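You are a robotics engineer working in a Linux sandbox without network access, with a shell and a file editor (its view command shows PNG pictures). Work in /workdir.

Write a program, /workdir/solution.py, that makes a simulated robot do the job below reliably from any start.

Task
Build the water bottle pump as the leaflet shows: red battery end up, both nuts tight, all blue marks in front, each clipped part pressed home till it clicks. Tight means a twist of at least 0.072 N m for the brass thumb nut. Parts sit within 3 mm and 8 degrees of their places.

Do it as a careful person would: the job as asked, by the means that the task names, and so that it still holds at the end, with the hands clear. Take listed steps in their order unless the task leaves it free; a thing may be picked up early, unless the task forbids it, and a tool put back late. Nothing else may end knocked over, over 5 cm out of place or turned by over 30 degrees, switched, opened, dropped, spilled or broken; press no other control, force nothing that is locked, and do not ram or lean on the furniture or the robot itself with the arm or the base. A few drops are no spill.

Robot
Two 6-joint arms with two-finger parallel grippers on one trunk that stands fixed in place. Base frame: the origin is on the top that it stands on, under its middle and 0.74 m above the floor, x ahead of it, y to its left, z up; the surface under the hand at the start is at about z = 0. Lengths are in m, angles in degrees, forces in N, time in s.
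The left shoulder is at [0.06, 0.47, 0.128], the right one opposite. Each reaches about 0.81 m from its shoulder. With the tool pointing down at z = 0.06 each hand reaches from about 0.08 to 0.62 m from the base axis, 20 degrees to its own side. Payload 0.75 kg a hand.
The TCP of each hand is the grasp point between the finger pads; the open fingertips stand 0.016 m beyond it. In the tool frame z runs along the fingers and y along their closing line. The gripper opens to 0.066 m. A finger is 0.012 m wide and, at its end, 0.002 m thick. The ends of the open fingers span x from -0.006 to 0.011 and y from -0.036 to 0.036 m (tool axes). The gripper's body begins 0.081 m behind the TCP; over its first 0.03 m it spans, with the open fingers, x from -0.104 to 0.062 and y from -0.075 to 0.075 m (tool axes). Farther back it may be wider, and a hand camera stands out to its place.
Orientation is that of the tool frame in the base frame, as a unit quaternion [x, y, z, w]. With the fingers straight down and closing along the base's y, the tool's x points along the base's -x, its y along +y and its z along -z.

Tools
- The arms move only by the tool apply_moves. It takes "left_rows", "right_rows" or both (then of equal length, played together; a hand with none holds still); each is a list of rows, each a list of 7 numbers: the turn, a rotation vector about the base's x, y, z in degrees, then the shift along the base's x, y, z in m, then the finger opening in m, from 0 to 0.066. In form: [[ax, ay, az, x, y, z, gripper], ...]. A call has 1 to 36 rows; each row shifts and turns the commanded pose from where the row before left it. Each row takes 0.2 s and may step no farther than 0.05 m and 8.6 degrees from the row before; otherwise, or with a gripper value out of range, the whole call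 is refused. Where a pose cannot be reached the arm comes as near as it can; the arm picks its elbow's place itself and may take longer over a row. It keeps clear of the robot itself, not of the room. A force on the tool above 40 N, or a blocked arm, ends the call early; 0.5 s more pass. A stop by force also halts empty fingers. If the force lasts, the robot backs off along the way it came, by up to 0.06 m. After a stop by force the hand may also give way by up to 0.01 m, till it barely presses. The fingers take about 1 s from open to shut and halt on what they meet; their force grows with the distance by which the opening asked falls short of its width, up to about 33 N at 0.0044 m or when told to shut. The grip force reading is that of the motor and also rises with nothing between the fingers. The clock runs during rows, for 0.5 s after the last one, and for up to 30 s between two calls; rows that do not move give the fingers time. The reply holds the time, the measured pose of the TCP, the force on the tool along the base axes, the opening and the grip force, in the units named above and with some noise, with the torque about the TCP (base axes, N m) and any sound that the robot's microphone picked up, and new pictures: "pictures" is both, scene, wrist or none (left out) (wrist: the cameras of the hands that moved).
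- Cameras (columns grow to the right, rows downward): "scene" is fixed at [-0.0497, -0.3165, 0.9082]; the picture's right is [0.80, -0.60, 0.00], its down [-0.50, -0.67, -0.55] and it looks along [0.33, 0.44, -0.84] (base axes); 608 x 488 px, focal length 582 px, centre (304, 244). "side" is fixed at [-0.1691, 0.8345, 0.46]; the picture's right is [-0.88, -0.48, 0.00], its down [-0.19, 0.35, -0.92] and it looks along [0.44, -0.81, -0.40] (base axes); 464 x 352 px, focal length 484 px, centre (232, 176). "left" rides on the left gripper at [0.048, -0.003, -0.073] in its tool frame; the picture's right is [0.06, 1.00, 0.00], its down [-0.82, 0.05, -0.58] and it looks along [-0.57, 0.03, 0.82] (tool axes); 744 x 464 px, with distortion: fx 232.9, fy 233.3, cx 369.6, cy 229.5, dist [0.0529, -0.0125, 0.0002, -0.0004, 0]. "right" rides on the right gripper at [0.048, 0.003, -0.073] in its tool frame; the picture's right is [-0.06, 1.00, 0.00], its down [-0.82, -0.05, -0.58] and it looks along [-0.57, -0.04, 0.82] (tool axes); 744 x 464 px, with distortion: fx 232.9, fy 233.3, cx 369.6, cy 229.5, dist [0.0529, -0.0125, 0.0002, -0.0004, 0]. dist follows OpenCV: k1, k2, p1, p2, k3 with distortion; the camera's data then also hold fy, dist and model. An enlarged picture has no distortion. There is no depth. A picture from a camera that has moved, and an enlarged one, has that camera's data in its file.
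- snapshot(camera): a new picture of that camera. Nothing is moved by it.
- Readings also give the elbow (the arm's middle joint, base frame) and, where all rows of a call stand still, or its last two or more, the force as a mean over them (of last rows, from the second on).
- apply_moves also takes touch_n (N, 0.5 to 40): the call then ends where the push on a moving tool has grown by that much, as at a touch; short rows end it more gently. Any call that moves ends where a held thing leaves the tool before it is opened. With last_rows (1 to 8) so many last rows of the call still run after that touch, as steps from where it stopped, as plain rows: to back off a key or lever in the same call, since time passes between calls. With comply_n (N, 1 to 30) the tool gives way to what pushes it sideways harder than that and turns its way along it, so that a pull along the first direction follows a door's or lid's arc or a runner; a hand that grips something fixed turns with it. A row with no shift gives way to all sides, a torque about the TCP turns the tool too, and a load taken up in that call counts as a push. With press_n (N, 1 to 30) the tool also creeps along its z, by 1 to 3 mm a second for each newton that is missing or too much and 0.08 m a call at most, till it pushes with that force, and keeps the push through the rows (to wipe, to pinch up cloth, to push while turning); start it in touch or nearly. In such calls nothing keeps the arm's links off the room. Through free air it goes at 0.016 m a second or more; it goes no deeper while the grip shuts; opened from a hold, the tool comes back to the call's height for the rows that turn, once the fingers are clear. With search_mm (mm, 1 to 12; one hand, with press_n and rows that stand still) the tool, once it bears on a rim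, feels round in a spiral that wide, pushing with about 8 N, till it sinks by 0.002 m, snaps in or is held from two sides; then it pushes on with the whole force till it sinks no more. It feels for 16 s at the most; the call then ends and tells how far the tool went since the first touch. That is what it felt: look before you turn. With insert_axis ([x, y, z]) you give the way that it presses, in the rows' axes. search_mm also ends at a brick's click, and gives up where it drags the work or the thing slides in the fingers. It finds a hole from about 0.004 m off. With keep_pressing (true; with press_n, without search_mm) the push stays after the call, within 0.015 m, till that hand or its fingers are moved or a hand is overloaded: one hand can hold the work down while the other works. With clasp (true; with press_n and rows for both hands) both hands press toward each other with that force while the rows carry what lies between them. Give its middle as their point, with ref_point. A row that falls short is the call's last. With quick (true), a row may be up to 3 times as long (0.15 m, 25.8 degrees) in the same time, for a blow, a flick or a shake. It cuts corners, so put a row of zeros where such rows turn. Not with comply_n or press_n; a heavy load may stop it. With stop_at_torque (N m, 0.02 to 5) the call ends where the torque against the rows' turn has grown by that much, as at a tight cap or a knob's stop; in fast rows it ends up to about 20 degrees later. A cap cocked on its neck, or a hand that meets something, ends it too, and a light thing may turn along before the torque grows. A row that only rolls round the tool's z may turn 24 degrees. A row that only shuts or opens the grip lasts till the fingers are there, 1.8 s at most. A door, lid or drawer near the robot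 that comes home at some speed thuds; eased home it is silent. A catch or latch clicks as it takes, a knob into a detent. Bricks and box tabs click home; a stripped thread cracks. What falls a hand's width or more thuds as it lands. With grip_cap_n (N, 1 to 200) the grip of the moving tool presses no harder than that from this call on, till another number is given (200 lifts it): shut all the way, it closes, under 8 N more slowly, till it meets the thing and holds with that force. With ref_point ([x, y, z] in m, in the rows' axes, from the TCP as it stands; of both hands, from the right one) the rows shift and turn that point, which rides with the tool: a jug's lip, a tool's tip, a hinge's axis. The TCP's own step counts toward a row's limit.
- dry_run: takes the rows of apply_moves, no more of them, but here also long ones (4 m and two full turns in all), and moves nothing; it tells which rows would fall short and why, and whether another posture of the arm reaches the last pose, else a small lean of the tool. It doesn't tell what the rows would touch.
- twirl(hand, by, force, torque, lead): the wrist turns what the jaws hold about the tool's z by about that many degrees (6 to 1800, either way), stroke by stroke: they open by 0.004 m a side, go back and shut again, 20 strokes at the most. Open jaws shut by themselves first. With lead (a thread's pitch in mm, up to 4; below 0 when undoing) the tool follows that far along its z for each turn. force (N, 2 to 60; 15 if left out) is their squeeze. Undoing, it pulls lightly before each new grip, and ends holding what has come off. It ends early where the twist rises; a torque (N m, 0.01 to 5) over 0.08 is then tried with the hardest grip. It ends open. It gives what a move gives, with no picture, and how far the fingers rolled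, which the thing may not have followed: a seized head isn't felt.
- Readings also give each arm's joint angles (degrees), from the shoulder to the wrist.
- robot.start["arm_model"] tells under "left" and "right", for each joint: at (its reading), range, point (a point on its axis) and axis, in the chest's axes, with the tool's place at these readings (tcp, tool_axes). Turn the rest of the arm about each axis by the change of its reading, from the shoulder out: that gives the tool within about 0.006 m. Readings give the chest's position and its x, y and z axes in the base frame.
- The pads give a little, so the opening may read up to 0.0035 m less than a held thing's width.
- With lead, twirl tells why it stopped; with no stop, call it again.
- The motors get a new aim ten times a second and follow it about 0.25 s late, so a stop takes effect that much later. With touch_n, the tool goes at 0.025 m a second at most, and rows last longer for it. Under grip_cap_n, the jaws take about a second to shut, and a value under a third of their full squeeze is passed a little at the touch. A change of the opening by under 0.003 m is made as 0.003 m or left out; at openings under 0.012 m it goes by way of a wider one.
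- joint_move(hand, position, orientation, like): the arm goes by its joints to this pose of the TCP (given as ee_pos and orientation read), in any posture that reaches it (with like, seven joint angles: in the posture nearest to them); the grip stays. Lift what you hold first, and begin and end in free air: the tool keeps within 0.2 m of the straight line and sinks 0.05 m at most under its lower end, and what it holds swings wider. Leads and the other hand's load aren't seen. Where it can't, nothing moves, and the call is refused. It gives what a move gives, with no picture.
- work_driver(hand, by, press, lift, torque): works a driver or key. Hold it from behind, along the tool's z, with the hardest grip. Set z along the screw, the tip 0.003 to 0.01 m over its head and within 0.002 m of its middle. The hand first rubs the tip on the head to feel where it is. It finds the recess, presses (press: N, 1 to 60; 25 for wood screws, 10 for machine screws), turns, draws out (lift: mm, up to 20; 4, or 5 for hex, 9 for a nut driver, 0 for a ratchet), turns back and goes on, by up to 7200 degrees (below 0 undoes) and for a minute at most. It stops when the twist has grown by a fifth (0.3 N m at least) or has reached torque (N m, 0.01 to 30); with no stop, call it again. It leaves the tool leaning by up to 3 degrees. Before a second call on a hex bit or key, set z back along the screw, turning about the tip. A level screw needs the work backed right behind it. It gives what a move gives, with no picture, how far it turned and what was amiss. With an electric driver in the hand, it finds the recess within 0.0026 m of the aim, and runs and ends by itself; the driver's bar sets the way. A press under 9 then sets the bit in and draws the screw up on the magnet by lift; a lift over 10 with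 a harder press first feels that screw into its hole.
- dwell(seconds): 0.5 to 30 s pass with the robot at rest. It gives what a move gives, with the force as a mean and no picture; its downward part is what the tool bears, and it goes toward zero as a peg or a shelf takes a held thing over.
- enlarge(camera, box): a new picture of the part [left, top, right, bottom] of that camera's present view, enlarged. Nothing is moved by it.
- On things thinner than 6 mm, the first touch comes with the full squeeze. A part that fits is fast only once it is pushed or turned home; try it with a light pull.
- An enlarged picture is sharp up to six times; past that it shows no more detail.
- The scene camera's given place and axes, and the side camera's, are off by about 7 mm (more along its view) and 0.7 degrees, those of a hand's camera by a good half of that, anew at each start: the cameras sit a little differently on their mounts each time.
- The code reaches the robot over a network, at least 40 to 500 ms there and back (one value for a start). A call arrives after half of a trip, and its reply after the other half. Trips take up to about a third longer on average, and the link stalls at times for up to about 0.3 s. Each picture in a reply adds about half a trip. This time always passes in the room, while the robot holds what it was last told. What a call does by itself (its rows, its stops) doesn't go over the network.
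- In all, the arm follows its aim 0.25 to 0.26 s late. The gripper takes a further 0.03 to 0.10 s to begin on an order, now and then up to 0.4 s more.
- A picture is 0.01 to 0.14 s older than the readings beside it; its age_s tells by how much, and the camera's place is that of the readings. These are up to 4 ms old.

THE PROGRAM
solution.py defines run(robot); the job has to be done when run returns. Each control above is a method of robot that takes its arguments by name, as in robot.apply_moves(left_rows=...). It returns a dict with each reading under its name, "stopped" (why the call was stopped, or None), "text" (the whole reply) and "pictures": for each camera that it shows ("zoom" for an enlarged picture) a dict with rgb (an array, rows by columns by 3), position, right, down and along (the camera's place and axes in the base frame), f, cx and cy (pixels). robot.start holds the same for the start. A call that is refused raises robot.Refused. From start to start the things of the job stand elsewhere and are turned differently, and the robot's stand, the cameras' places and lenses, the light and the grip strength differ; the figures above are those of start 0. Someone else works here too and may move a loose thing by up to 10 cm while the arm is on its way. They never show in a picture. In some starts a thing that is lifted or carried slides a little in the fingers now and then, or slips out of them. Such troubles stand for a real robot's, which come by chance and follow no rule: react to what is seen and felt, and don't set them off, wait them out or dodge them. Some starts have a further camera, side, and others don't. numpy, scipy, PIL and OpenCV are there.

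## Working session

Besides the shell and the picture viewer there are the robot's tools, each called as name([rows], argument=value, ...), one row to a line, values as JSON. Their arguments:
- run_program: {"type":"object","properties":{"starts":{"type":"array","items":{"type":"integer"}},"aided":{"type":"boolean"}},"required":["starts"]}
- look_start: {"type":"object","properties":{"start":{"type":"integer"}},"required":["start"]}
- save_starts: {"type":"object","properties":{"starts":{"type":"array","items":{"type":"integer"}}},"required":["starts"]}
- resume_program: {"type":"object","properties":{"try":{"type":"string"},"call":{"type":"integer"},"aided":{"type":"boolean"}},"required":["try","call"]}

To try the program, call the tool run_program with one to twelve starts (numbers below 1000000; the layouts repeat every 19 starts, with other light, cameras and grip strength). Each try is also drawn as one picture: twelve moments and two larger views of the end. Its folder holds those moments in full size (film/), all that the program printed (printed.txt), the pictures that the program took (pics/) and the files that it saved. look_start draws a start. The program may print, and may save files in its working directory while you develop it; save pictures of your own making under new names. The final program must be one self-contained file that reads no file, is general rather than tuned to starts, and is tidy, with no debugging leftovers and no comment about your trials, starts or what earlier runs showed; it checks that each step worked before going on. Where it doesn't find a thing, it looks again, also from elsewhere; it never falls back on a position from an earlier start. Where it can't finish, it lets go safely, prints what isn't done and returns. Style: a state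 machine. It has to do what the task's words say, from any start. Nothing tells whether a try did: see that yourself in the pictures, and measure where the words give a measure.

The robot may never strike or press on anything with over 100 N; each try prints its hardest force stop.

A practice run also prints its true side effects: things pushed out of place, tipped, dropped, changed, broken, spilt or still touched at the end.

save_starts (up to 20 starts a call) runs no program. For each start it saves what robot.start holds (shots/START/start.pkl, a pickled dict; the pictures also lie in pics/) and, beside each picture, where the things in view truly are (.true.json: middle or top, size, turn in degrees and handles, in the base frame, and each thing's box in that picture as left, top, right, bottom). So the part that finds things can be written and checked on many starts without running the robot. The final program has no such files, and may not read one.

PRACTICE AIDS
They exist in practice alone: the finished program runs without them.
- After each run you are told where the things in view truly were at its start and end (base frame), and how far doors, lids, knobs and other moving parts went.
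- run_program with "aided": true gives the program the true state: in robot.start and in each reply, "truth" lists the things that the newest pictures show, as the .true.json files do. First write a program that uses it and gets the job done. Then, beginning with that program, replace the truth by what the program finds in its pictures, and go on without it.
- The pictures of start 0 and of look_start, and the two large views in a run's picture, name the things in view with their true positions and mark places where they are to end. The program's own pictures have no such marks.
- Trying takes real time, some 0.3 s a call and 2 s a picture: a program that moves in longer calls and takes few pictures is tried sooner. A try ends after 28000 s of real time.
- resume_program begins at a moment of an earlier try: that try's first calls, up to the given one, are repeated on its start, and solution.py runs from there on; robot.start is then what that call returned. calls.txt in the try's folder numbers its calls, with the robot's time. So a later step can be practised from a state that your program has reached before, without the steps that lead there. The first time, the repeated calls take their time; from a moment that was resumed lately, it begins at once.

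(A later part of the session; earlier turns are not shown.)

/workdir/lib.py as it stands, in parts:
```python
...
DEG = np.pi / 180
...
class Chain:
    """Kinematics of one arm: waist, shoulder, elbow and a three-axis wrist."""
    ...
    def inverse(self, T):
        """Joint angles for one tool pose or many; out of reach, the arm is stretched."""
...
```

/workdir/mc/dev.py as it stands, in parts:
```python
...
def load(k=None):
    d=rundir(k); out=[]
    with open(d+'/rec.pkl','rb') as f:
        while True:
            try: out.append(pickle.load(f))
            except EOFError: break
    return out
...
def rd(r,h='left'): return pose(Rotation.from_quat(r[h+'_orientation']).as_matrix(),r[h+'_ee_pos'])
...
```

```bash
cd /workdir && sed -n 60,110p runs/060_start205/calls.txt | cut -c1-260; cat devhead.py; cat dev.py
```

```text
60 113.4 s apply_moves
61 113.5 s enlarge
62 115.3 s apply_moves
63 115.4 s enlarge
64 121.5 s apply_moves
65 121.6 s enlarge
66 123.7 s apply_moves
67 123.7 s enlarge
68 126.1 s apply_moves
69 126.2 s enlarge
70 132.7 s apply_moves
71 135.5 s apply_moves
72 135.6 s enlarge
73 137.4 s apply_moves
74 137.5 s enlarge
75 139.8 s apply_moves
76 139.9 s enlarge
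77 156.4 s apply_moves
78 156.6 s snapshot
79 160.5 s apply_moves
80 160.5 s enlarge
81 163.9 s apply_moves
82 166.8 s apply_moves
83 166.8 s enlarge
84 169.6 s apply_moves
85 169.7 s enlarge
86 171.5 s apply_moves
87 171.6 s enlarge
88 173.7 s apply_moves
89 173.8 s enlarge
90 179.8 s apply_moves
91 179.9 s enlarge
92 182.0 s apply_moves
93 182.1 s enlarge
94 182.2 s enlarge
95 184.5 s apply_moves
96 184.6 s enlarge
97 191.1 s apply_moves
98 193.9 s apply_moves
99 194.0 s enlarge
100 195.9 s apply_moves
101 196.0 s enlarge
102 198.2 s apply_moves
103 198.3 s enlarge
104 201.0 s apply_moves
105 201.1 s snapshot
106 205.4 s apply_moves
107 205.5 s enlarge
108 209.3 s apply_moves
109 212.5 s apply_moves
110 212.6 s enlarge

# ---- development only ----
import pickle as _pk, time as _tm, sys as _sys
cv2.setNumThreads(1)
_LOG = open('log.txt', 'w', buffering=1)
_NOW = [0, 0]
UNITS = np.array([DEG] * 3 + [MM] * 3)
def log(*a):
    print(f'[{_NOW[0]} {_NOW[1]:.0f}s cpu{_tm.process_time():.0f}]', *[np.round(x, 2).tolist() if isinstance(x, np.ndarray) else round(float(x), 3) if isinstance(x, (float, np.floating)) else x for x in a], file=_LOG)
trace = log
class Rec:
    def __init__(s, robot):
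        s._r = robot; s.start = robot.start; s.Refused = robot.Refused
        s._f = open('rec.pkl', 'wb'); s.n = 0; s.spent = {}; s.truth = {}
        s._put('start', {}, robot.start)
    def _put(s, name, kw, r):
        s.last = r
        if "left_ee_pos" in r: s.full = r
        r = dict(r)
        _NOW[:] = s.n, r.get('time_s', _NOW[1])
        r['pictures'] = {c: dict(p, rgb=None) for c, p in r.get('pictures', {}).items()}
        _pk.dump((name, kw, r), s._f); s._f.flush()
    def __getattr__(s, name):
        f = getattr(s._r, name)
        def call(**kw):
            t = _tm.time()
            r = f(**kw)
            s.n += 1
            c = s.spent.setdefault(name, [0, 0]); c[0] += 1; c[1] = round(c[1] + _tm.time() - t, 2)
            s._put(name, kw, r)
            if r.get('stopped') or 'heard' in r or name not in ('apply_moves', 'enlarge') or len(kw) > 1 and name == 'apply_moves':
                log('   >', name, {k: v for k, v in kw.items() if 'rows' not in k and k not in ('position', 'like', 'orientation')}, r.get('stopped'), [l for l in r['text'].splitlines() if not l.startswith(('left_', 'right_', 'chest', 'time_s'))])
            return r
        return call
_VIEWS = open('views.pkl', 'wb')
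def keep(views, *tag):
    _pk.dump(dict(tag=tag, call=_NOW[0], views=[dict(T=v.T, f=v.f, centre=v.centre, grey=v.grey, png=cv2.imencode('.png', v.rgb)[1], clear=cv2.imencode('.png', (v.clear * 255).astype(np.uint8))[1], tag=tag) for v in views]), _VIEWS); _VIEWS.flush()
_SKIP = ("force", "torque", 'robot', 'arms', 'parts', 'fixtures', 'zones', 'chain', 'calibration', 'part', 'reply', 'q', 'width', 'shape')
def checkpoint(c, name):
    own = lambda o: {k: v for k, v in vars(o).items() if k not in _SKIP and type(v).__module__ in ('builtins', 'numpy') and not callable(v)}
    _pk.dump(dict(reply={k: v for k, v in c.robot.full.items() if k not in ("pictures", "truth")}, cell=own(c), base=c.base.T if c.fixtures else None, parts=[own(p) for p in c.parts], arms=[(dict(own(a), grasp=a.grasp and vars(a.grasp)), own(a.calibration), vars(a.chain), a.part and c.parts.index(a.part)) for a in c.arms]), open(f'ck_{_NOW[0]}.pkl', 'wb'))
    return ''
def restore(cls, robot, path):
    d = _pk.load(open(path, 'rb'))
    s0 = _pk.load(open('/workdir/shots/1/start.pkl', 'rb'))
    robot.start = {**s0, **robot.start, 'arm_model': s0['arm_model'], 'pictures': s0['pictures']}
    robot.n = _NOW[0] = int(path.split('_')[-1][:-4])
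    c = cls(robot); vars(c).update(d['cell']); c.lay_out(c.frame); c.fence(CLUTTER)
    if d.get('base') is not None: c.base.T = d['base']
    for p, v in zip(c.parts, d['parts']): vars(p).update(v, seat=p.seat)
    for a, (v, w, ch, i) in zip(c.arms, d['arms']):
        vars(a).update(v); vars(a.calibration).update(w); vars(a.chain).update(ch); a.grasp = a.grasp and Grasp(**a.grasp); a.note(robot.start); a.part = None if i is None else c.parts[i]
    return c
def guarded(f):
    def g(robot):
        import traceback
        try: f(robot)
        except Exception as e:
            log(traceback.format_exc()); print('EXC', repr(e)[:150])
    return g
def describe(t):
    if t is None: return 'held'
    z = t.tool[:3, 2]; x = t.tool[:3, 0]
    return f"{t.arm.name[0]}({t.tool[0,3]*100:.0f},{t.tool[1,3]*100:.0f} t{angle(z,-EZ)/DEG:.0f}@{np.arctan2(z[1],z[0])/DEG:.0f} x@{np.arctan2(x[1],x[0])/DEG:.0f} p{angle(t.grasp.T[:3,2],-EZ)/DEG:.0f} c{t.grasp.cost} o{(t.opening-t.grasp.width)*500:.1f})"
import pickle,glob,os,json,sys
import numpy as np, cv2
from PIL import Image
from lib import *
np.set_printoptions(precision=2,suppress=True,linewidth=200)
def rundir(k):
    if os.path.isdir(str(k)): return k
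    if k in (None,'last'): return sorted(glob.glob('/workdir/runs/*'),key=os.path.getmtime)[-1]
    k=str(k)
    if ':' in k:
        a,b=k.split(':'); return sorted(glob.glob(f'/workdir/runs/{int(a):03d}_start{b}'))[0]
    return sorted(glob.glob(f'/workdir/runs/{int(k):03d}_*'))[0]
def load(k=None):
    d=rundir(k); out=[]
    with open(d+'/rec.pkl','rb') as f:
        while True:
            try: out.append(pickle.load(f))
            except EOFError: break
    return out
def chains(s=None):
    s=s or pickle.load(open('/workdir/shots/1/start.pkl','rb'))
    return {h:Chain(s['arm_model'][h],np.array(s['chest position'])) for h in ('left','right')}
def rd(r,h='left'): return pose(Rotation.from_quat(r[h+'_orientation']).as_matrix(),r[h+'_ee_pos'])
def loadp(k=None):
    """records with lazily loaded pictures: p['file']"""
    d=rundir(k);R=load(k)
    import collections
    G=collections.defaultdict(dict)
    for f in glob.glob(d+'/pics/*.png'):
        n,c=os.path.basename(f)[:-4].split('_',1);G[int(n)][c]=f
    ns=iter(sorted(G))
    for n,kw,r in R:
        if r['pictures']:
            g=G[next(ns,None)]
            for c,p in r['pictures'].items(): p['file']=g.get(c)
    return R
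def pic(p):
    return dict(p,rgb=np.array(Image.open(p['file']).convert('RGB')))
def draw(view,bodies,others=(),crop=True,size=460,col=(255,255,0),pad=25):
    E=visible_edges(view,bodies,others,most=3000)
    px=view.project(E[0]);px=px[view.shows(E[0])] if len(px) else px;H,W=view.clear.shape
    l,t,r,b=0,0,W,H
    if crop and len(px):
        l,r=int(max(0,px.real.min()-pad)),int(min(W,px.real.max()+pad));t,b=int(max(0,px.imag.min()-pad)),int(min(H,px.imag.max()+pad))
    s=size/max(r-l,b-t)
    im=(255*(view.rgb[t:b,l:r]/255.)**0.7).astype(np.uint8)
    im=cv2.resize(im,None,fx=s,fy=s,interpolation=cv2.INTER_CUBIC if s>1 else cv2.INTER_AREA)
    for p in px:
        x,y=int((p.real+.5-l)*s),int((p.imag+.5-t)*s)
        if 0<=x<im.shape[1] and 0<=y<im.shape[0]: im[y:y+1+(size>500),x:x+2]=col
    return im
def tile(ims,out,cols=4):
    w=max(i.shape[1] for i in ims);rows=[ims[i:i+cols] for i in range(0,len(ims),cols)]
    hs=[max(i.shape[0] for i in r) for r in rows]
    W=np.zeros((sum(hs),w*min(cols,len(ims)),3),np.uint8);y=0
    for r,h in zip(rows,hs):
        for k,i in enumerate(r): W[y:y+i.shape[0],k*w:k*w+i.shape[1]]=i
        y+=h
    Image.fromarray(W).save(out)
def undist(p):
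    p=pic(p) if p.get('rgb') is None else p
    if 'dist' not in p: return p
    K=np.array([[p['f'],0,p['cx']-.5],[0,p['fy'],p['cy']-.5],[0,0,1]]);K2=K.copy();K2[1,1]=p['f']
    return dict(p,rgb=cv2.undistort(p['rgb'],K,p['dist'],None,K2))
U6=np.array([DEG]*3+[MM]*3)
def trueframe(s): return shift(.345,.035 if int(s)%19 in(4,6,9,12,17,18) else .085,.009)
def ortho(v,T,a,b,ra,rb,res,grid=10,gam=.55):
    """plane through T's origin spanned by axes a (right), b (up); mm"""
    x,y=np.meshgrid(np.arange(*ra,res),np.arange(rb[1],rb[0],-res))
    im=sample(v.rgb,v.project(apply(T,(x[...,None]*a+y[...,None]*b)*MM)));im=(255*(im/255.)**gam).astype(np.uint8);o=im.copy()
    for u in range(-(-ra[0]//grid)*grid,ra[1],grid):
        c=int((u-ra[0])/res);cv2.line(o,(c,0),(c,len(o)),(255,255,0));cv2.putText(im,str(u),(c-10,12),0,.38,(0,255,255))
    for u in range(-(-rb[0]//grid)*grid,rb[1],grid):
        c=int((rb[1]-u)/res);cv2.line(o,(0,c),(o.shape[1],c),(255,255,0));cv2.putText(im,str(u),(0,c-2),0,.38,(0,255,255))
    return cv2.addWeighted(im,.8,o,.2,0)
import lib
lib.trace=lambda *a:None;lib.UNITS=UNITS=U6;lib.keep=lambda *a:None
def kept(k=None):
    out=[]
    with open(rundir(k)+'/views.pkl','rb') as f:
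        while True:
            try: out.append(pickle.load(f))
            except (EOFError,pickle.UnpicklingError): break
    return out
def asview(d):
    c=d['centre']+.5+.5j;v=View(dict(rgb=cv2.imdecode(d['png'],1),f=d['f'],cx=c.real,cy=c.imag),d['T'])
    v.clear=cv2.imdecode(d['clear'],0).astype(np.float32)/255;v.levels[0]*=v.clear[...,None];v.tag=d['tag'];v.grey=d.get('grey',0);return v
def describe(t):
    if t is None: return 'held'
    z = t.tool[:3, 2]; x = t.tool[:3, 0]
    return f"{t.arm.name[0]}({t.tool[0,3]*100:.0f},{t.tool[1,3]*100:.0f} t{angle(z,-EZ)/DEG:.0f}@{np.arctan2(z[1],z[0])/DEG:.0f} x@{np.arctan2(x[1],x[0])/DEG:.0f} p{angle(t.grasp.T[:3,2],-EZ)/DEG:.0f} c{t.grasp.cost} o{(t.opening-t.grasp.width)*500:.1f})"
lib.describe=describe
class Fake:
    Refused=ValueError
def offline(r,n=None,cls=None):
    d=rundir(r);fs=sorted(glob.glob(d+'/ck_*.pkl'),key=lambda f:int(f.split('_')[-1][:-4]));f=fs[-1] if n is None else f'{d}/ck_{n}.pkl'
    n=int(f.split('_')[-1][:-4]);R=load(r);ro=Fake();D=pickle.load(open(f,'rb'))
    ro.start=D.get('reply') or R[n][2];src=open('/workdir/devhead.py').read();g=dict(vars(lib),_pk=pickle,_NOW=[0,0]);exec(src[src.index('def restore'):src.index('def guarded')],g)
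    return g['restore'](cls or lib.Scout,ro,f)
def truecell(s,cls=None,seed=None):
    from tru import things
    ro=Fake();ro.start=pickle.load(open('/workdir/shots/1/start.pkl','rb'));c=(cls or lib.Job)(ro);c.lay_out(trueframe(s));c.fence(CLUTTER)
    N={'board':'circuit'}
    for t in things(s):
        n=t['name'].split()[-1];n=N.get(n,n) if 'parts' not in t['name'] else ''
        p=next((p for p in c.parts if p.name==n and p.T is None),None)
        if p:
            tl=t.get('tilt',0);tl=tl if tl>60 else 0
            p.T=shift(*t['centre'])@turn(EZ,t['yaw']+90)@turn(EY,-tl*(-1 if n=='motor' and 'FLIP' not in os.environ else 1))@shift(*-p.shape.middle)
            if n=='spout':
                Ts=[p.T@shift(*p.shape.middle)@turn(EZ,a)@shift(*-p.shape.middle) for a in range(-25,26)]
                g=[c.zones.distance(apply(T,p.shape.hull)).min() for T in Ts];p.T=shift(z=max(0,-max(g)))@Ts[np.argmax(g)] if tl else p.T
            if 5<t.get('tilt',0)<60: p.T[2,3]=.009
    for a in c.arms:
        if seed is not None: a.calibration.adopt(np.random.default_rng([seed,s,len(a.name)]).normal(size=18)*a.calibration.DOUBT*np.r_[np.ones(6)*.8,np.ones(6)*.4,np.zeros(6)])
        a.q=c.home(a)
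    return c
```

```bash
cd /workdir && export OMP_NUM_THREADS=1 OPENBLAS_NUM_THREADS=1 && cat > t60.py <<'E'
from dev import *
R=load('61:200')
s=R[0][2]
print(s['arm_model']['right'])
ch=Chain(s['arm_model']['right'],np.array(s['chest position']))
print(ch.limits/DEG, ch.crook/DEG, ch.signs)
for i,(n,kw,r) in enumerate(R):
    if 'right_ee_pos' in r:
        print(i,n,r['right_joint angles'],r['right_ee_pos'],ch.inverse(rd(r,'right'))/DEG, r['right_contact_force'])
        print('    ',[l for l in r['text'].splitlines() if not l.startswith(('left_','right_','chest','time_s'))])
    if n=='joint_move': print('    ',kw)
    if n=='apply_moves' and i in (13,16): print(np.array(kw['right_rows']))
E
python3 t60.py
```

```text
{'at': [63.94, 48.52, 0.0, 11.52, 0.04, 120.97, 63.44], 'range': [[-175.0, 175.0], [-104.0, 70.0], [0.0, 0.0], [2.0, 178.0], [-175.0, 175.0], [-105.0, 126.0], [-175.0, 175.0]], 'point': [[0.06, -0.47, -0.048], [0.06, -0.47, 0.0], [0.06, -0.47, 0.0], [0.1761, -0.2327, 0.1541], [0.2522, -0.077, 0.254], [0.2902, 0.0009, 0.3039], [0.2894, -0.0008, 0.1992]], 'axis': [[0.0, 0.0, 1.0], [-0.8984, 0.4393, 0.0], [0.0, 0.0, 0.0], [-0.8984, 0.4393, 0.0], [0.3806, 0.7784, 0.4993], [-0.8985, 0.439, 0.0006], [-0.0083, -0.0157, -0.9998]], 'slides': [False, False, False, False, False, False, False], 'tcp': [0.2886, -0.0023, 0.1042], 'tool_axes': [[-0.9999, -0.0083, 0.0076], [-0.0084, 0.9998, -0.0156], [-0.0075, -0.0157, -0.9998]]}
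[[-175.  175.]
 [-104.   70.]
 [   2.  178.]
 [-175.  175.]
 [-105.  126.]
 [-175.  175.]] 11.225603712523242 [1. 1. 1. 1. 1. 1.]
0 start [63.9, 48.5, 0.0, 11.5, 0.0, 121.0, 63.4] [0.2888, -0.0022, 0.2322] [ 63.96  48.26  12.07  -0.11 120.64  63.45] [0.6, 0.4, -0.2]
     []
2 joint_move [63.9, 48.9, 0.0, 11.1, 0.0, 121.1, 63.4] [0.2891, -0.0016, 0.2305] [ 63.94  48.88  11.23  -0.05 121.03  63.46] [-0.2, 0.2, -1.3]
     []
     {'hand': 'left', 'position': [0.3435736646760328, 0.328414827106995, 0.28462800050382286], 'like': [26.557034298165256, -7.370510175756631, 0.0, 87.56522254406616, -0.052569931837628064, 99.54375080407254, 26.54892400355886], 'orientation': [-6.319457810870467e-06, 0.9999972931867408, -0.0006157283217317727, 0.002243759766589119]}
3 apply_moves [63.9, 48.9, 0.0, 11.1, 0.0, 121.1, 63.4] [0.2891, -0.0016, 0.2305] [ 63.94  48.88  11.23  -0.05 121.03  63.46] [0.0, 0.1, -0.7]
     ["left joints allow a turn about the tool's z of: [170.0, -170.0]"]
4 joint_move [63.9, 49.3, 0.0, 10.6, 0.0, 121.2, 63.4] [0.2893, -0.001, 0.229] [ 63.95  48.47  12.35  -0.05 120.31  63.47] [0.0, 0.3, -1.8]
     []
     {'hand': 'right', 'position': [0.28794377923108483, -0.003957745254154336, 0.24626128280163298], 'like': [63.96430469916625, 47.00717357276225, 0.0, 11.474603120590603, -0.11392517148710342, 120.64601423748766, 63.44907855132371], 'orientation': [-0.00398279017896501, 0.9999627389416862, 0.006446732380892886, 0.004134942834019662]}
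5 apply_moves [32.3, 56.7, 0.0, 1.5, 48.7, 113.5, 73.4] [0.4385, -0.0684, 0.2561] [ 32.28  47.24  20.64  45.96 106.99  65.92] [0.6, 0.1, 3.4]
     ["right joints allow a turn about the tool's z of: [110.0, -230.0]"]
8 apply_moves [77.8, 49.0, 0.0, 2.1, -21.2, 115.2, -72.2] [0.2376, 0.0426, 0.2839] [ 77.76  39.83  20.58 -19.83 106.44 -68.66] [0.4, 1.6, -2.4]
     ["right joints allow a turn about the tool's z of: [230.0, -110.0]"]
11 apply_moves [39.5, 48.9, 0.0, 1.1, 34.6, 121.5, -105.7] [0.3879, -0.0739, 0.299] [  39.53   38.93   21.21   31.76  113.03 -111.89] [-3.4, -4.0, -8.1]
     ["right joints allow a turn about the tool's z of: [310.0, -30.0]"]
13 apply_moves [64.9, 44.7, 0.0, 2.3, -2.5, 123.5, 20.2] [0.2808, -0.0148, 0.3072] [ 64.93  35.84  20.21  -2.28 114.38  20.73] [-3.1, -2.7, -4.7]
     ["right joints allow a turn about the tool's z of: [150.0, -190.0]", 'stops so far: 1', 'stopped in row 28 (right hand): the arm was blocked; the commanded pose is now the measured one']
[[-3.28  3.9   4.82  0.01  0.03  0.02  0.07]
 [-4.98  3.11  3.54  0.01  0.01  0.01  0.07]
 [-6.29  2.23  2.05  0.01  0.01  0.    0.07]
 [-7.18  1.35  0.44  0.   -0.   -0.01  0.07]
 [-0.77  1.   -4.71 -0.    0.01  0.    0.07]
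 [-0.68  0.98 -4.67 -0.    0.    0.    0.07]
 [-0.59  0.97 -4.63 -0.    0.    0.    0.07]
 [-0.51  0.94 -4.59 -0.    0.    0.    0.07]
 [-0.41  0.92 -4.55 -0.    0.    0.    0.07]
 [-0.31  0.9  -4.49 -0.    0.   -0.    0.07]
 [-0.21  0.87 -4.44 -0.    0.   -0.    0.07]
 [-0.11  0.86 -4.39 -0.    0.   -0.    0.07]
 [ 0.    0.83 -4.33 -0.    0.   -0.    0.07]
 [ 0.11  0.81 -4.26 -0.    0.   -0.    0.07]
 [ 0.55  1.58 -8.32 -0.01  0.   -0.    0.07]
 [ 1.    1.52 -8.02 -0.01  0.   -0.    0.07]
 [ 1.46  1.49 -7.67 -0.01 -0.   -0.    0.07]
 [ 1.92  1.48 -7.29 -0.01 -0.   -0.    0.07]
 [ 2.37  1.51 -6.87 -0.01 -0.   -0.    0.07]
 [ 2.79  1.59 -6.43 -0.01 -0.   -0.    0.07]
 [ 3.2   1.72 -5.94 -0.01 -0.   -0.    0.07]
 [ 3.56  1.88 -5.43 -0.01 -0.01 -0.    0.07]
 [ 3.9   2.1  -4.88 -0.01 -0.01 -0.01  0.07]
 [ 4.16  2.37 -4.33 -0.01 -0.01 -0.01  0.07]
 [ 1.85  1.1  -1.67 -0.01 -0.   -0.    0.07]
 [ 0.75  0.46 -0.63 -0.   -0.   -0.    0.07]
 [ 0.18  0.25 -0.43  0.    0.   -0.    0.07]
 [-0.    0.    0.   -0.    0.   -0.    0.07]]
15 joint_move [64.9, 42.5, 0.0, 8.0, -2.5, 120.8, 20.2] [0.2819, -0.013, 0.3032] [ 64.97  39.22  14.5   -2.54 117.52  20.33] [0.6, 0.9, -1.0]
     ['stops so far: 1']
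     {'hand': 'right', 'position': [0.2793911846427544, -0.017928532312805605, 0.32056759096088017], 'like': [64.93228086097565, 34.66230729165274, 0.0, 19.59668612238777, -2.2925795042431814, 114.35002629555072, 20.727787870113747], 'orientation': [-0.3650479153639329, 0.9255242945781198, 0.05475351193075608, 0.08453905940669654]}
16 apply_moves [64.9, 43.9, 0.0, 2.4, -2.6, 120.9, 19.4] [0.2839, -0.0094, 0.3157] [ 64.93  35.12  20.12  -2.39 111.91  19.95] [1.9, 4.4, 6.8]
     ['right hand out of reach, approached as far as the arm can: row 2 (row 2: joint 3 at its end (1 is at the shoulder); short by 0.02 m and 8.0 degrees)', "right joints allow a turn about the tool's z of: [150.0, -190.0]", 'stops so far: 1']
[[ 2.29 -1.87  1.28  0.    0.01  0.    0.07]
 [ 5.75 -4.55  2.63  0.01  0.01 -0.01  0.07]
 [ 5.56 -4.72  2.88  0.    0.   -0.02  0.07]
 [ 5.45 -4.81  3.1  -0.   -0.01 -0.02  0.07]
 [ 5.38 -4.79  3.27 -0.01 -0.02 -0.02  0.07]
 [ 2.29 -2.01  1.43 -0.01 -0.01 -0.01  0.07]
 [ 0.92 -0.8   0.58 -0.   -0.   -0.    0.07]
 [ 0.36  0.1  -0.31  0.   -0.   -0.    0.07]
 [-0.    0.    0.   -0.   -0.    0.    0.07]]
18 joint_move [64.9, 41.4, 0.0, 9.2, -2.6, 117.6, 19.4] [0.2858, -0.0064, 0.3089] [ 64.88  38.55  14.92  -2.44 114.65  19.58] [1.2, 0.9, -2.0]
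     ['stops so far: 1']
     {'hand': 'right', 'position': [0.28240760190683173, -0.012716704455190735, 0.32935232888330457], 'like': [64.92934058982785, 33.94403382778467, 0.0, 19.501629708973454, -2.404523336883867, 111.86208576677696, 19.950025129099835], 'orientation': [-0.3698332184044001, 0.9200794611519808, 0.07274918487802949, 0.10669925880954582]}
19 apply_moves [64.9, 43.2, 0.0, 2.7, -2.5, 119.6, 19.4] [0.2844, -0.0074, 0.3217] [ 64.97  34.5   20.22  -2.37 110.69  19.78] [1.7, 4.7, 5.0]
     ['right hand out of reach, approached as far as the arm can: row 2 (row 2: joint 3 at its end (1 is at the shoulder); short by 0.015 m and 6.0 degrees)', "right joints allow a turn about the tool's z of: [150.0, -190.0]", 'stops so far: 1']
```

```bash
cd /workdir && ls runs/060_start205 runs/060_start205/pics | head -80; cat runs/060_start205/printed.txt; grep -c . runs/060_start205/calls.txt; grep -n "snapshot\|joint_move" runs/060_start205/calls.txt | head -40; cut -c1-200 runs/061_start205/log.txt | tail -40
```

```text
runs/060_start205:
calls.txt
film
film.png
pics
printed.txt
solution.py

runs/060_start205/pics:
000_left.json
000_left.png
000_right.json
000_right.png
000_scene.json
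000_scene.png
000_side.json
000_side.png
001_scene.json
001_scene.png
007_zoom.json
007_zoom.png
008_zoom.json
008_zoom.png
011_zoom.json
011_zoom.png
012_zoom.json
012_zoom.png
014_zoom.json
014_zoom.png
017_zoom.json
017_zoom.png
020_zoom.json
020_zoom.png
022_zoom.json
022_zoom.png
025_zoom.json
025_zoom.png
027_zoom.json
027_zoom.png
030_zoom.json
030_zoom.png
032_zoom.json
032_zoom.png
035_zoom.json
035_zoom.png
037_zoom.json
037_zoom.png
041_zoom.json
041_zoom.png
042_zoom.json
042_zoom.png
045_zoom.json
045_zoom.png
046_zoom.json
046_zoom.png
048_zoom.json
048_zoom.png
051_zoom.json
051_zoom.png
054_zoom.json
054_zoom.png
056_zoom.json
056_zoom.png
059_zoom.json
059_zoom.png
061_zoom.json
061_zoom.png
064_zoom.json
064_zoom.png
066_zoom.json
066_zoom.png
069_zoom.json
069_zoom.png
071_zoom.json
071_zoom.png
074_zoom.json
074_zoom.png
076_zoom.json
076_zoom.png
078_zoom.json
Not finished (the left arm has no clear way). Not fitted: valve, battery, head, motor, spacer, spacer, circuit, nut, nut, shell, lid, spout, ring, key
470
1:1 0.1 s snapshot
2:2 1.7 s joint_move
4:4 4.7 s joint_move
78:78 156.6 s snapshot
105:105 201.1 s snapshot
131:131 247.6 s snapshot
158:158 301.9 s snapshot
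184:184 346.0 s snapshot
210:210 395.3 s snapshot
236:236 439.9 s snapshot
262:262 485.3 s snapshot
288:288 530.5 s snapshot
314:314 578.6 s snapshot
340:340 624.1 s snapshot
366:366 673.1 s snapshot
393:393 724.1 s snapshot
419:419 769.5 s snapshot
445:445 815.0 s snapshot
[53 100s cpu6] calibrate left 6.263 0.658 [0.1, -0.01, 0.06, -0.12, -0.2, 0.24]
[55 104s cpu6] calibrate left 6.264 0.728 [0.1, -0.01, -0.03, 0.13, 0.08, -0.37]
[57 106s cpu6] calibrate left 6.26 0.697 [0.02, -0.05, -0.01, -0.14, -0.12, 0.22]
[57 106s cpu6] STATE surveying valve 
[76 138s cpu8] identify circuit 0.537 3 1.0 [405.05, 224.58, 21.71]
[76 138s cpu8] identified circuit
[76 138s cpu8] identify valve 0.768 1 0.999 [303.92, 103.22, 7.14]
[76 138s cpu8] identified valve
[76 138s cpu9] identify battery 0.769 1 0.999 [319.83, 160.43, 6.52]
[76 138s cpu9] identified battery
[76 138s cpu9] identify ring 0.729 2 1.0 [353.22, -262.81, 5.19]
[76 138s cpu9] identified ring
[76 138s cpu9] identify nut 0.635 3 0.999 [265.49, -66.27, 9.43]
[76 138s cpu9] identified nut
[76 138s cpu9] identify nut 0.665 3 0.999 [256.63, -106.85, 9.48]
[76 138s cpu9] identified nut
[76 138s cpu10] identify head 0.674 1 0.999 [192.81, 243.37, 7.25]
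[76 138s cpu10] identified head
[76 138s cpu11] identify lid 0.687 2 0.995 [181.39, -93.8, 4.61]
[76 138s cpu11] identified lid
[76 138s cpu12] identify shell 0.699 1 0.882 [390.92, -183.06, 7.84]
[76 138s cpu12] identified shell
[76 138s cpu12] identify motor 0.492 2 0.899 [223.14, 162.02, 20.86]
[76 138s cpu13] identify spacer 0.245 1 0.683 [221.89, 168.42, 13.84]
[76 138s cpu15] identify key 0.354 2 0.396 [219.04, 181.29, 3.7]
[76 138s cpu15] identified motor
[76 138s cpu18] identify spout 0.465 1 0.852 [385.29, 84.33, 13.23]
[76 138s cpu18] identify key 0.335 2 0.221 [401.01, 83.71, 20.24]
[76 138s cpu18] identified spout
[76 138s cpu18] identify spacer 0.651 1 0.993 [320.27, 225.8, 7.85]
[76 138s cpu19] identify key 0.22 2 0.572 [310.55, 220.35, 23.45]
[76 138s cpu19] identified spacer
[76 138s cpu19] identify spacer 0.531 1 0.997 [317.92, 286.87, 8.06]
[76 138s cpu19] identify key 0.285 1 0.933 [322.94, 276.52, 10.29]
[76 138s cpu19] identified spacer
[76 138s cpu19] identify key 0.465 1 0.583 [261.26, -196.09, 8.46]
[76 138s cpu19] identified key
[78 152s cpu20] identify shell 0.779 1 0.93 [390.88, -183.23, 7.8]
[78 152s cpu20] identified shell
[78 152s cpu20] STATE locating valve 
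```

```bash
cd /workdir && cat src/i_handle.py src/j_fit.py; grep -n "def board_guesses" -A32 src/d_vision.py
```

```text
# ---------------------------------------------------------------------------
# Handling: taking parts up and putting them down
# ---------------------------------------------------------------------------

# By their odds: how far a part may have turned (degrees) and moved (mm) in the fingers, and how far (mm) it is sought.
SLIDES = {1.2: (3, 0.6, 3), 1.15: (0.3, 1.5, 4), 1: (8, 3, 8), 0.7: (3, 8, 18)}
# The other hand's view is trusted less on a nut, which the fingers mostly hide, and not on the shell's heading.
TRUST = dict(nut=0.4, shell=[1, 1, 0, 1, 1, 1])


class Handler(Scout):
    def clear_distance(self, arm, tool, way, least):
        """How far the tool has to go from a pose along a way to be well clear of things, as far as the arm reaches."""
        obstacles, distances = self.obstacles([arm.part], arm), np.r_[least / 2, least + np.arange(0, 0.1, 0.008)]
        joints, room = arm.joints(np.array([shift(*distance * way) @ tool for distance in distances]))
        distances = distances[np.minimum.accumulate(room) > 0]
        gaps = [obstacles.arm_gap(arm, q) for q in joints[:len(distances)]]
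        while len(gaps) > 2 and gaps[-1] < min(max(gaps[1:]), 0.018) - 2 * MM:
            gaps, distances = gaps[:-1], distances[:-1]
        gaps = np.minimum.accumulate((gaps - 0.08 * distances)[::-1])[::-1] + 0.08 * distances
        return max(zip(np.minimum(gaps, 8 * MM) - 0.03 * distances - (distances < least), distances), default=(0, 0))[1]

    def stand_by(self, arm, tool, offset):
        """Travel to a pose but for an offset; a pose to which there is no way is shunned from then on."""
        if not self.travel(arm, [arm.joints(shift(*offset) @ tool)[0]], must=False):
            arm.snags += 3 * [tool]
            raise Trouble(f"the {arm.name} arm has no clear way")

    def glance(self, arm, part, reach, least):
        """The pose of a part that the hand is closing in on; a fit that scores under `least` means that it is gone."""
        view = arm.view(ball(part.middle, part.shape.radius + 6 * MM))
        fit = fit_part([view], part.shape, part.T, spread_of(0.3, 0.4), reach, self.screens(arm, [part]),
                       paint_weight=0.3)
        trace("last look" if least > 0.2 else "glance", part.name, fit.score, fit.count, twist_between(part.T, fit.T) / UNITS)
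        keep([view], "last" if least > 0.2 else "glance", part.name, fit.T)
        if fit.score < least and fit.count > 25:
            raise Trouble(f"the {part.name} has been moved")
        return part.T if fit.score < least else fit.T

    def close_in(self, arm, tool, way, least, stop, watched=None):
        """Travel to where the hand is clear before a pose, and go on along the way till `stop` is left."""
        self.park(self.other(arm))
        distance = self.clear_distance(arm, tool, -way, least)
        self.stand_by(arm, tool, -distance * way)
        for left in np.linspace(max(distance - 0.008, stop), stop, 1 + max(0, int((distance - stop + 0.006) / 0.018))):
            if watched and left < 0.05:
                self.glance(arm, watched, 4 * MM, 0.17)
            arm.approach(tool, way, [left / MM])

    def back_off(self, arm, way, least):
        arm.slide(self.clear_distance(arm, arm.T, way, least) * way, free=False)

    def take(self, part, touch):
        """Grip a part, after a last look whether it is still there, and lift it or have the other hand let go."""
        arm, giver, grasp, part.T = touch.arm, self.other(touch.arm), touch.grasp, touch.T
        arm.opening, way = touch.opening, touch.tool[:3, 2]
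        self.close_in(arm, touch.tool, way, STANDOFF, 0.024, part)
        part.T = self.glance(arm, part, 2 * MM, 0.3)
        goal = part.T @ grasp.T
        arm.approach(goal, way, [15, 9, 4, 0])
        for _ in range(3):
            if (apply(goal, FINGERTIP) - apply(arm.T, FINGERTIP)) @ way > 0.8 * MM:
                arm.approach(goal, way, [-0.4])
        arm.relax()
        arm.grip(0)
        trace("gripped", arm.width / MM, grasp.width / MM, arm.reply[arm.name + "_grip_force"])
        if arm.width < 0.5 * MM or abs(arm.width - grasp.width + MM) > 3.2 * MM:
            arm.grip(touch.opening)
            self.back_off(arm, -way, 0.02)
            raise Trouble(f"the fingers missed the {part.name}")
        # The closing fingers centre the part and square it up; the rest of the hand's offset stays.
        offset = twist_between(shift(*FINGERTIP), inv(arm.T) @ goal @ shift(*FINGERTIP)) * [0, 1, 0, 1, 0, 1]
        arm.part, arm.grasp, arm.offers = part, grasp, 0
        arm.hold = nudged(shift(*FINGERTIP), offset) @ shift(*-FINGERTIP) @ inv(grasp.T)
        if giver.part:
            self.let_go(giver)
        else:
            self.back_off(arm, EZ, 0.02)
        self.measure_hold(arm)

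    def measure_hold(self, arm, views=()):
        """Find how the part sits in the fingers, where it may have slid; views of the other hand have the last word."""
        part = arm.part
        if arm.width < 0.5 * MM:
            raise Trouble(f"the {part.name} has slipped out of the fingers")
        own = arm.view(ball(arm.load.middle, part.shape.radius + 7 * MM))
        askew, lever = 5 if arm.grasp.is_pinch else 1, arm.load.middle - apply(arm.T, FINGERTIP - 4 * MM * EZ)
        fits = [fit_part([own], part.shape, arm.load.T,
                         spread_of([askew, turned, askew / 2], [moved, 0.3, moved], arm.T[:3, :3], lever),
                         reach * MM, [], guesses=4 * reach) for turned, moved, reach in SLIDES.values()]
        merits, seconds = np.array([odds * merit(fit) for odds, fit in zip(SLIDES, fits)]), fits
        if views:
            screens = self.screens(self.other(arm), [])
            seconds = [max((fit_part(views[::way], part.shape, fit.T, spread_of(1.5, 1.2), 5 * MM, screens, guesses=6)
                            for way in (1, -1)), key=merit) for fit in fits]
            merits *= [merit(fit) for fit in seconds]
        first, second = fits[merits.argmax()], seconds[merits.argmax()]
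        T = nudged(first.T, twist_between(first.T, second.T) * TRUST.get(part.name, 1))
        if views and second.score < 0.4 and not part.kind.round:
            swung = fit_swung([*views, own], part.shape, arm.load.T, lever, screens)
            trace("swung", swung.score, twist_between(T, swung.T) / UNITS)
            T = swung.T if swung.score > 1.2 * second.score else T
        trace("gauge" if views else "hold", part.name, merits / merits[0], second.score, second.count, twist_between(arm.hold, inv(arm.T) @ T) / UNITS, arm.width / MM)
        keep([*views, own], "gauge" if views else "hold", part.name, T)
        arm.hold = inv(arm.T) @ T

    def let_go(self, arm):
        """Open the fingers so that they have as much room inside as outside, and draw the hand back."""
        obstacles, way = self.obstacles([arm.part], arm), [arm.T @ shift(z=-back * MM) for back in (4, 12, 24)]

        def merit_of(opening):
            gap = min(obstacles.hand_gap(T, opening, 0.01) for T in way)
            return min(gap, (opening - arm.width) / 2) + 0.1 * opening

        arm.relax()
        arm.grip(max(np.clip(arm.width + np.array([6, 9, 13, 20]) * MM, 0.013, WIDE_OPEN), key=merit_of))
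        if arm.part:
            arm.part.T, arm.part = arm.load.T, None
        self.back_off(arm, -arm.T[:3, 2], 0.02)

    def sink(self, arm, point, place, enough=-2.5 * MM):
        """Lower a point of the tool toward a place till it bears on something or is low enough; tell its height."""
        step, free = 4 * MM, None
        while True:
            miss = place - apply(arm.T, point)
            arm.slide(-step * EZ, 0.03, np.r_[0, 0, 0, miss[:2], 0], point, free=False)
            height = apply(arm.T, point)[2] - place[2]
            advance = -miss[2] - height
            free = arm.force[2] if free is None else free
            trace("  sink", step / MM, (apply(arm.T, point) - place) / MM, arm.force, arm.heard)
            if height < enough or arm.force[2] > free + 8 or advance < 1.2 * MM and step > 6 * MM:
                return height
            step = 6.5 * MM if advance < 1.2 * MM else np.clip(min(1.5 * advance, height), 4 * MM, 9 * MM)

    def put_down(self, touch):
        arm = touch.arm
        self.close_in(arm, touch.tool, -EZ, 0.02, 0.012)
        self.measure_hold(arm)
        goal = touch.T @ inv(arm.hold)
        arm.approach(goal, -EZ, [8, 5, 2])
        self.sink(arm, FINGERTIP, apply(goal, FINGERTIP))
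        self.let_go(arm)

    def shove(self, part, touch, move, T):
        """Push a part over the board with the fingertips, which are shut if it could get between them."""
        arm, start = touch.arm, part.T
        arm.opening = touch.opening if part.shape.radius > 0.015 else 0.0
        self.close_in(arm, touch.tool, touch.tool[:3, 2], STANDOFF, 0, part)
        part.T = T
        arm.approach(shift(*move) @ start @ touch.grasp.T, unit(move),
                     np.linspace(norm(move) / MM, 0, 2 + int(norm(move) / 0.02)))
        self.back_off(arm, -arm.T[:3, 2], 0.02)

    def hand_over(self, given, taken):
        giver, part = given.arm, given.arm.part
        giver.offers += 1
        self.park(taken.arm)
        self.stand_by(giver, given.tool, np.zeros(3))
        views = self.close_ups(taken.arm, giver.load, giver.load.middle, part.shape.radius + 0.012, steep=False)
        self.measure_hold(giver, views)
        taken.T = giver.load.T
        self.take(part, taken)


# ---------------------------------------------------------------------------
# Fitting: putting a part into its seat, clipping it in or screwing it down
# ---------------------------------------------------------------------------

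PROBES = [np.zeros(3)] * 2 + [rot(EZ * 2.4 * k) @ EX * (1 + 0.1 * k) * MM for k in range(7)]
THREAD, PITCH, TIGHT = 4.2 * MM, 0.7 * MM, 0.072
STROKE, WEIGHING = 336 * DEG, 4.5 * MM
FREE_STROKES = int(THREAD / PITCH * 2 * np.pi / STROKE)
SPOUT_YAWS = [way * 5 * k ** 1.3 for k in range(9) for way in (1, -1)][1:]
GRIP_PUSHES, FIRM_PUSHES = (6, 11, 16), (8, 14, 20, 25, 30, 34)


class Fitter(Handler):
    def seat(self, part):
        return self.base.T @ part.seat

    def pump_views(self, arm, body, steep=False):
        """Views of the pump together with a body on or over it."""
        low, high = apply(self.base.T, BASE.low[2] * EZ), apply(body.T, [*body.shape.middle[:2], body.shape.high[2]])
        return self.close_ups(arm, body, (low + high) / 2, np.hypot(norm(high - low) / 2, 0.05), steep)

    def measure_pump(self, views, part, screens):
        """Find where the base, with what is clipped to it, has got to in its nest; tell whether it is there."""
        fitted = [other for other in self.parts if other.fitted]
        firm = [self.base, *(other for other in fitted if other.kind.pushes and other.name != "spout")]
        level = self.base.T @ shift(z=part.seat[2, 3] + (self.frame - self.base.T)[2, 3])
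        fit = fit_bodies(views, firm, level, spread_of([0.1, 0.1, 1], [1, 1, 0.15]), 3 * MM,
                         [body for body in screens if body not in firm])
        trace("pump", fit.score, fit.count, twist_between(level, fit.T) / UNITS, twist_between(self.frame, self.base.T) / UNITS)
        if fit.score < 0.25:
            return False
        self.base.T = pose(rot(EZ * rotvec(fit.T)[2]), fit.T[:3, 3]) @ shift(z=-part.seat[2, 3])
        for other in fitted:
            other.T = self.seat(other)
        keep(views, "pump", part.name, self.base.T)
        return True

    def gauge(self, arm):
        """Measure the pump and the part that an arm holds over it, with the help of the other hand's camera."""
        views = self.pump_views(self.other(arm), arm.load)
        self.measure_hold(arm, views)
        return self.measure_pump(views, arm.part, [arm.load, *self.screens(self.other(arm), [])])

    def line_up(self, arm, seat, height):
        """Bring the held part exactly over a pose, a little above the height where it would first touch."""
        goal, point = seat @ inv(arm.hold), arm.hold[:3, 3]
        if arm.joints(np.array([goal, shift(z=(height + 9) * MM) @ goal]))[1].min() < 0:
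            raise Trouble(f"the {arm.part.name} is held so that its seat is out of reach")
        for _ in range(4):
            arm.approach(goal, -EZ, height + np.array([9, 6, 3]), point)
            if norm((arm.load.T - seat)[:2, 3]) < 0.8 * MM:
                break

    def insert(self, touch):
        """Put the held part into its seat; where it catches, lift it and try again a little aside."""
        arm, part = touch.arm, touch.arm.part
        entry, spin = part.kind.entry, inv(self.seat(part)) @ touch.T
        bottom = 3 * MM + THREAD * (part.name == "nut") * 0.85
        self.close_in(arm, touch.tool, -EZ, (entry + 18) * MM, (entry + 12) * MM)
        if not self.gauge(arm):
            raise Trouble("the pump is not where it should be")
        height, pump_hangs_on = entry * MM, False
        for attempt, probe in enumerate(PROBES):
            if attempt in (2, 6) and height < (entry - 4) * MM:
                self.measure_hold(arm)
            elif attempt in (2, 6):
                arm.slide(0.012 * EZ, free=False)
                pump_hangs_on = not self.gauge(arm)
            seat = shift(*probe) @ self.seat(part) @ spin
            self.line_up(arm, seat, min(height / MM, entry))
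            arm.heard = ""
            height = self.sink(arm, arm.hold[:3, 3], seat[:3, 3], (2 if part.kind.pushes else -2.5) * MM)
            trace("sunk", part.name, attempt, height / MM)
            fingers_land = (height < (entry - 1.5) * MM
                            and (attempt > 1 or self.obstacles([part]).hand_gap(arm.T, arm.width) < 0.3 * MM))
            if height < bottom + 1.5 * MM * fingers_land or arm.clicked or pump_hangs_on:
                return
        self.back_off(arm, EZ, (entry + 15) * MM - height)
        raise Trouble(f"the {part.name} does not go into its seat")

    def press(self, arm, T, forces):
        """Push harder and harder till a clip is heard."""
        for force in forces:
            if not arm.clicked:
                arm.bear_down(T, force)
                trace("  press", force, (apply(arm.T, FINGERTIP) - apply(T, FINGERTIP)) / MM, arm.force, arm.heard)
        arm.relax()

    def reach_for(self, part, choices, margin, height):
        """Bring the better placed hand to a height over a seated part, as in one of some grasps; tell arm and pose."""
        spins = SPINS if part.kind.round else SPINS[:1]
        tools = np.array([self.seat(part) @ spin @ grasp.T for spin in spins for grasp in choices])
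        obstacles, opening = self.obstacles([part]), choices[0].width + 2 * margin
        crowding = [np.exp(-obstacles.hand_gap(T, opening, 3 * MM) / MM) for T in tools]
        costs = {arm: posture_costs(arm, tools) + 5 * tilts(tools) ** 2 + crowding for arm in self.arms}
        arm = min(self.arms, key=lambda arm: costs[arm].min())
        tool, arm.opening, arm.heard = tools[costs[arm].argmin()], opening, ""
        self.close_in(arm, tool, -EZ, 0.028, 0.02)
        arm.approach(tool, -EZ, np.linspace(14, height / MM, 3))
        return arm, tool

    def push_home(self, part):
        """Press a part into its clip with the fingertips; tell whether it clicked."""
        arm, tool = self.reach_for(part, part.kind.pushes, 0, 5 * MM)
        self.sink(arm, FINGERTIP, apply(tool, FINGERTIP))
        self.press(arm, tool, FIRM_PUSHES)
        self.back_off(arm, EZ, 0.02)
        return arm.clicked

    def has_swivelled(self, arm):
        """Tell whether the spout seems to have turned about its stem in the fingers."""
        view, T = arm.view(ball(arm.load.middle, SPOUT.radius + 7 * MM)), arm.load.T
        spread = spread_of([0.3, 0.3, 1.5], 0.2, T[:3, :3], arm.load.middle - T[:3, 3])
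        fits = [fit_part([view], SPOUT, T @ turn(EZ, yaw), spread, 0, []) for yaw in np.linspace(-10, 10, 9)]
        trace("swivel", twist_between(self.seat(arm.part), max(fits, key=merit).T)[2] / DEG, np.array([merit(fit) for fit in fits]))
        keep([view], "swivel", "spout", max(fits, key=merit).T)
        return abs(twist_between(self.seat(arm.part), max(fits, key=merit).T)[2]) > 3.5 * DEG

    def square_up(self, part):
        """Take hold of the spout, which swivels in its seat till it is clipped in, and turn its arm the right way."""
        askew = twist_between(self.seat(part), part.T)[2]
        choices = [replace(grasp, T=turn(EZ, askew / DEG) @ grasp.T) for grasp in part.kind.pushes]
        arm, _ = self.reach_for(part, choices, 7 * MM, 0)
        arm.grip(0)
        # The stem has some play in the fingers, which a roll past the mark takes up.
        mark = arm.aim[5] + askew
        for roll in (mark + np.clip(askew, -6 * DEG, 6 * DEG), mark):
            arm.roll_to(roll, rows=4)
        arm.part, arm.grasp, arm.hold = part, choices[0], inv(arm.T) @ self.seat(part)

    def wind_back(self, arm, place):
        """Roll the open fingers back round a nut, and once more if they are not centred on its place by then."""
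        for attempt in range(6):
            if attempt:
                arm.queue([np.r_[arm.aim[:5], 0]])
            arm.roll_to(-STROKE / 2)
            miss = place - apply(arm.T, FINGERTIP * EZ)
            trace("  centre", -miss / MM, tilts(arm.T) * 45, arm.force)
            if norm(miss[:2]) > 8 * MM:
                break
            arm.nudge(miss * [0.6, 0.6, 0.45])
            if norm(miss * [1, 1, 0.6]) < (1.7 + 0.15 * attempt) * MM:
                return
        raise Trouble("the fingers do not get round the nut")

    def screw_down(self, part):
        """Run a nut down its thread in whole strokes of the wrist, and then tighten it; tell whether it is tight."""
        arm, tool = self.reach_for(part, part.kind.grasps[:1], 4.5 * MM, 5 * MM)
        opening, place = arm.opening, apply(tool, FINGERTIP * EZ) + 2.5 * MM * EZ
        drags, tight, gripped = [], False, True
        while gripped and not tight and len(drags) < 3 * FREE_STROKES:
            self.wind_back(arm, place)
            drags.append(-arm.torque[2])
            arm.grip(0)
            arm.nudge(-WEIGHING * EZ)
            part.strokes += 1
            if part.strokes <= FREE_STROKES:
                arm.roll_to(STROKE / 2, stop_at_torque=4 * TIGHT)
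            else:
                tight = self.tighten(arm, np.median(drags))
            gripped = arm.width > 9 * MM
            trace("  stroke", arm.q[5] / DEG, (apply(arm.T, FINGERTIP * EZ) - place) / MM, arm.force, arm.torque, arm.width / MM, arm.heard)
            arm.nudge(WEIGHING * EZ)
            arm.grip(opening)
        self.back_off(arm, EZ, 0.025)
        return tight and gripped

    def tighten(self, arm, drag):
        """Roll on step by step till the noisy twist, less the wrist's own drag, is surely over what is asked."""
        excess = 0
        while excess < 2 * TIGHT and arm.aim[5] < STROKE / 2:
            arm.roll_to(min(arm.aim[5] + 14 * DEG, STROKE / 2))
            excess = max(0, excess + arm.torque[2] - drag - 1.3 * TIGHT)
            trace("  tighten", arm.q[5] / DEG, arm.torque[2], drag, arm.width / MM)
        return excess >= 2 * TIGHT

    def examine(self, arm, part):
        """Look how a part sits in the pump; tell whether it is in its seat, but for what fastening it will make up."""
        body = Body(part.shape, self.seat(part))
        views, screens = self.pump_views(arm, body, steep=part.name == "spout"), self.screens(arm, [part])
        if not self.measure_pump(views, part, [body, *screens]):
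            raise Trouble("the pump is not where it should be")
        start = shift(z=THREAD * (part.name == "nut")) @ self.seat(part)
        fits = {yaw: fit_part(views, part.shape, start @ turn(EZ, yaw), spread_of(3, [1.5, 1.5, 3]),
                              5 * MM, screens, guesses=4)
                for yaw in (SPOUT_YAWS if part.name == "spout" else (0,))}
        fit = fits[max(fits, key=lambda yaw: fits[yaw].score * fits[yaw].count ** 0.7 * (300 - abs(yaw)))]
        offset = twist_between(self.seat(part), fit.T)
        trace("RESULT", part.name, fit.score, offset / UNITS)
        keep(views, "result", part.name, fit.T)
        if fit.score < 0.27:
            return False
        part.T = fit.T
        return norm(offset[3:5]) < 3 * MM and offset[5] < (8 if part.name == "nut" or part.kind.pushes else 2.5) * MM
278:def board_guesses(view):
279-    """Fits of the board to a picture that shows the table, the best first."""
280-    rim = BOARD.solids[0].rim(2)[:2, ::3]
281-    points, tangents = apply(BOARD.solids[0].at, rim[0]), rim[1]
282-    places = np.stack(np.meshgrid(np.arange(0.15, 0.56, 0.01), np.arange(-0.3, 0.31, 0.01), BOARD_TOP), -1)
283-    edges, peaks = view.blurred(5 * MM * view.scale(places.mean((0, 1, 2)))), []
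284-    for yaw in range(-30, 31, 2):
285-        T = turn(EZ, yaw)
286-        scores = response(edges, *view.trace(apply(T, points) + places, apply(T, tangents))).mean(-1).astype(np.float32)
287-        tops = scores == cv2.dilate(scores, np.ones((5, 5)))
288-        peaks += [(score, shift(*place[0]) @ T) for score, place in zip(scores[tops], places[tops])]
289-    fits = [fit_bodies([view], [Body(shape, T) for shape in (BOARD, BASE, *HOLDERS)], T, spread_of([0.7, 0.7, 2], 15),
290-                       0.015, tries=4, guesses=20)
291-            for _, T in sorted(peaks, key=lambda peak: -peak[0])[:4]]
292-    return sorted(fits, key=lambda fit: -fit.score)
```

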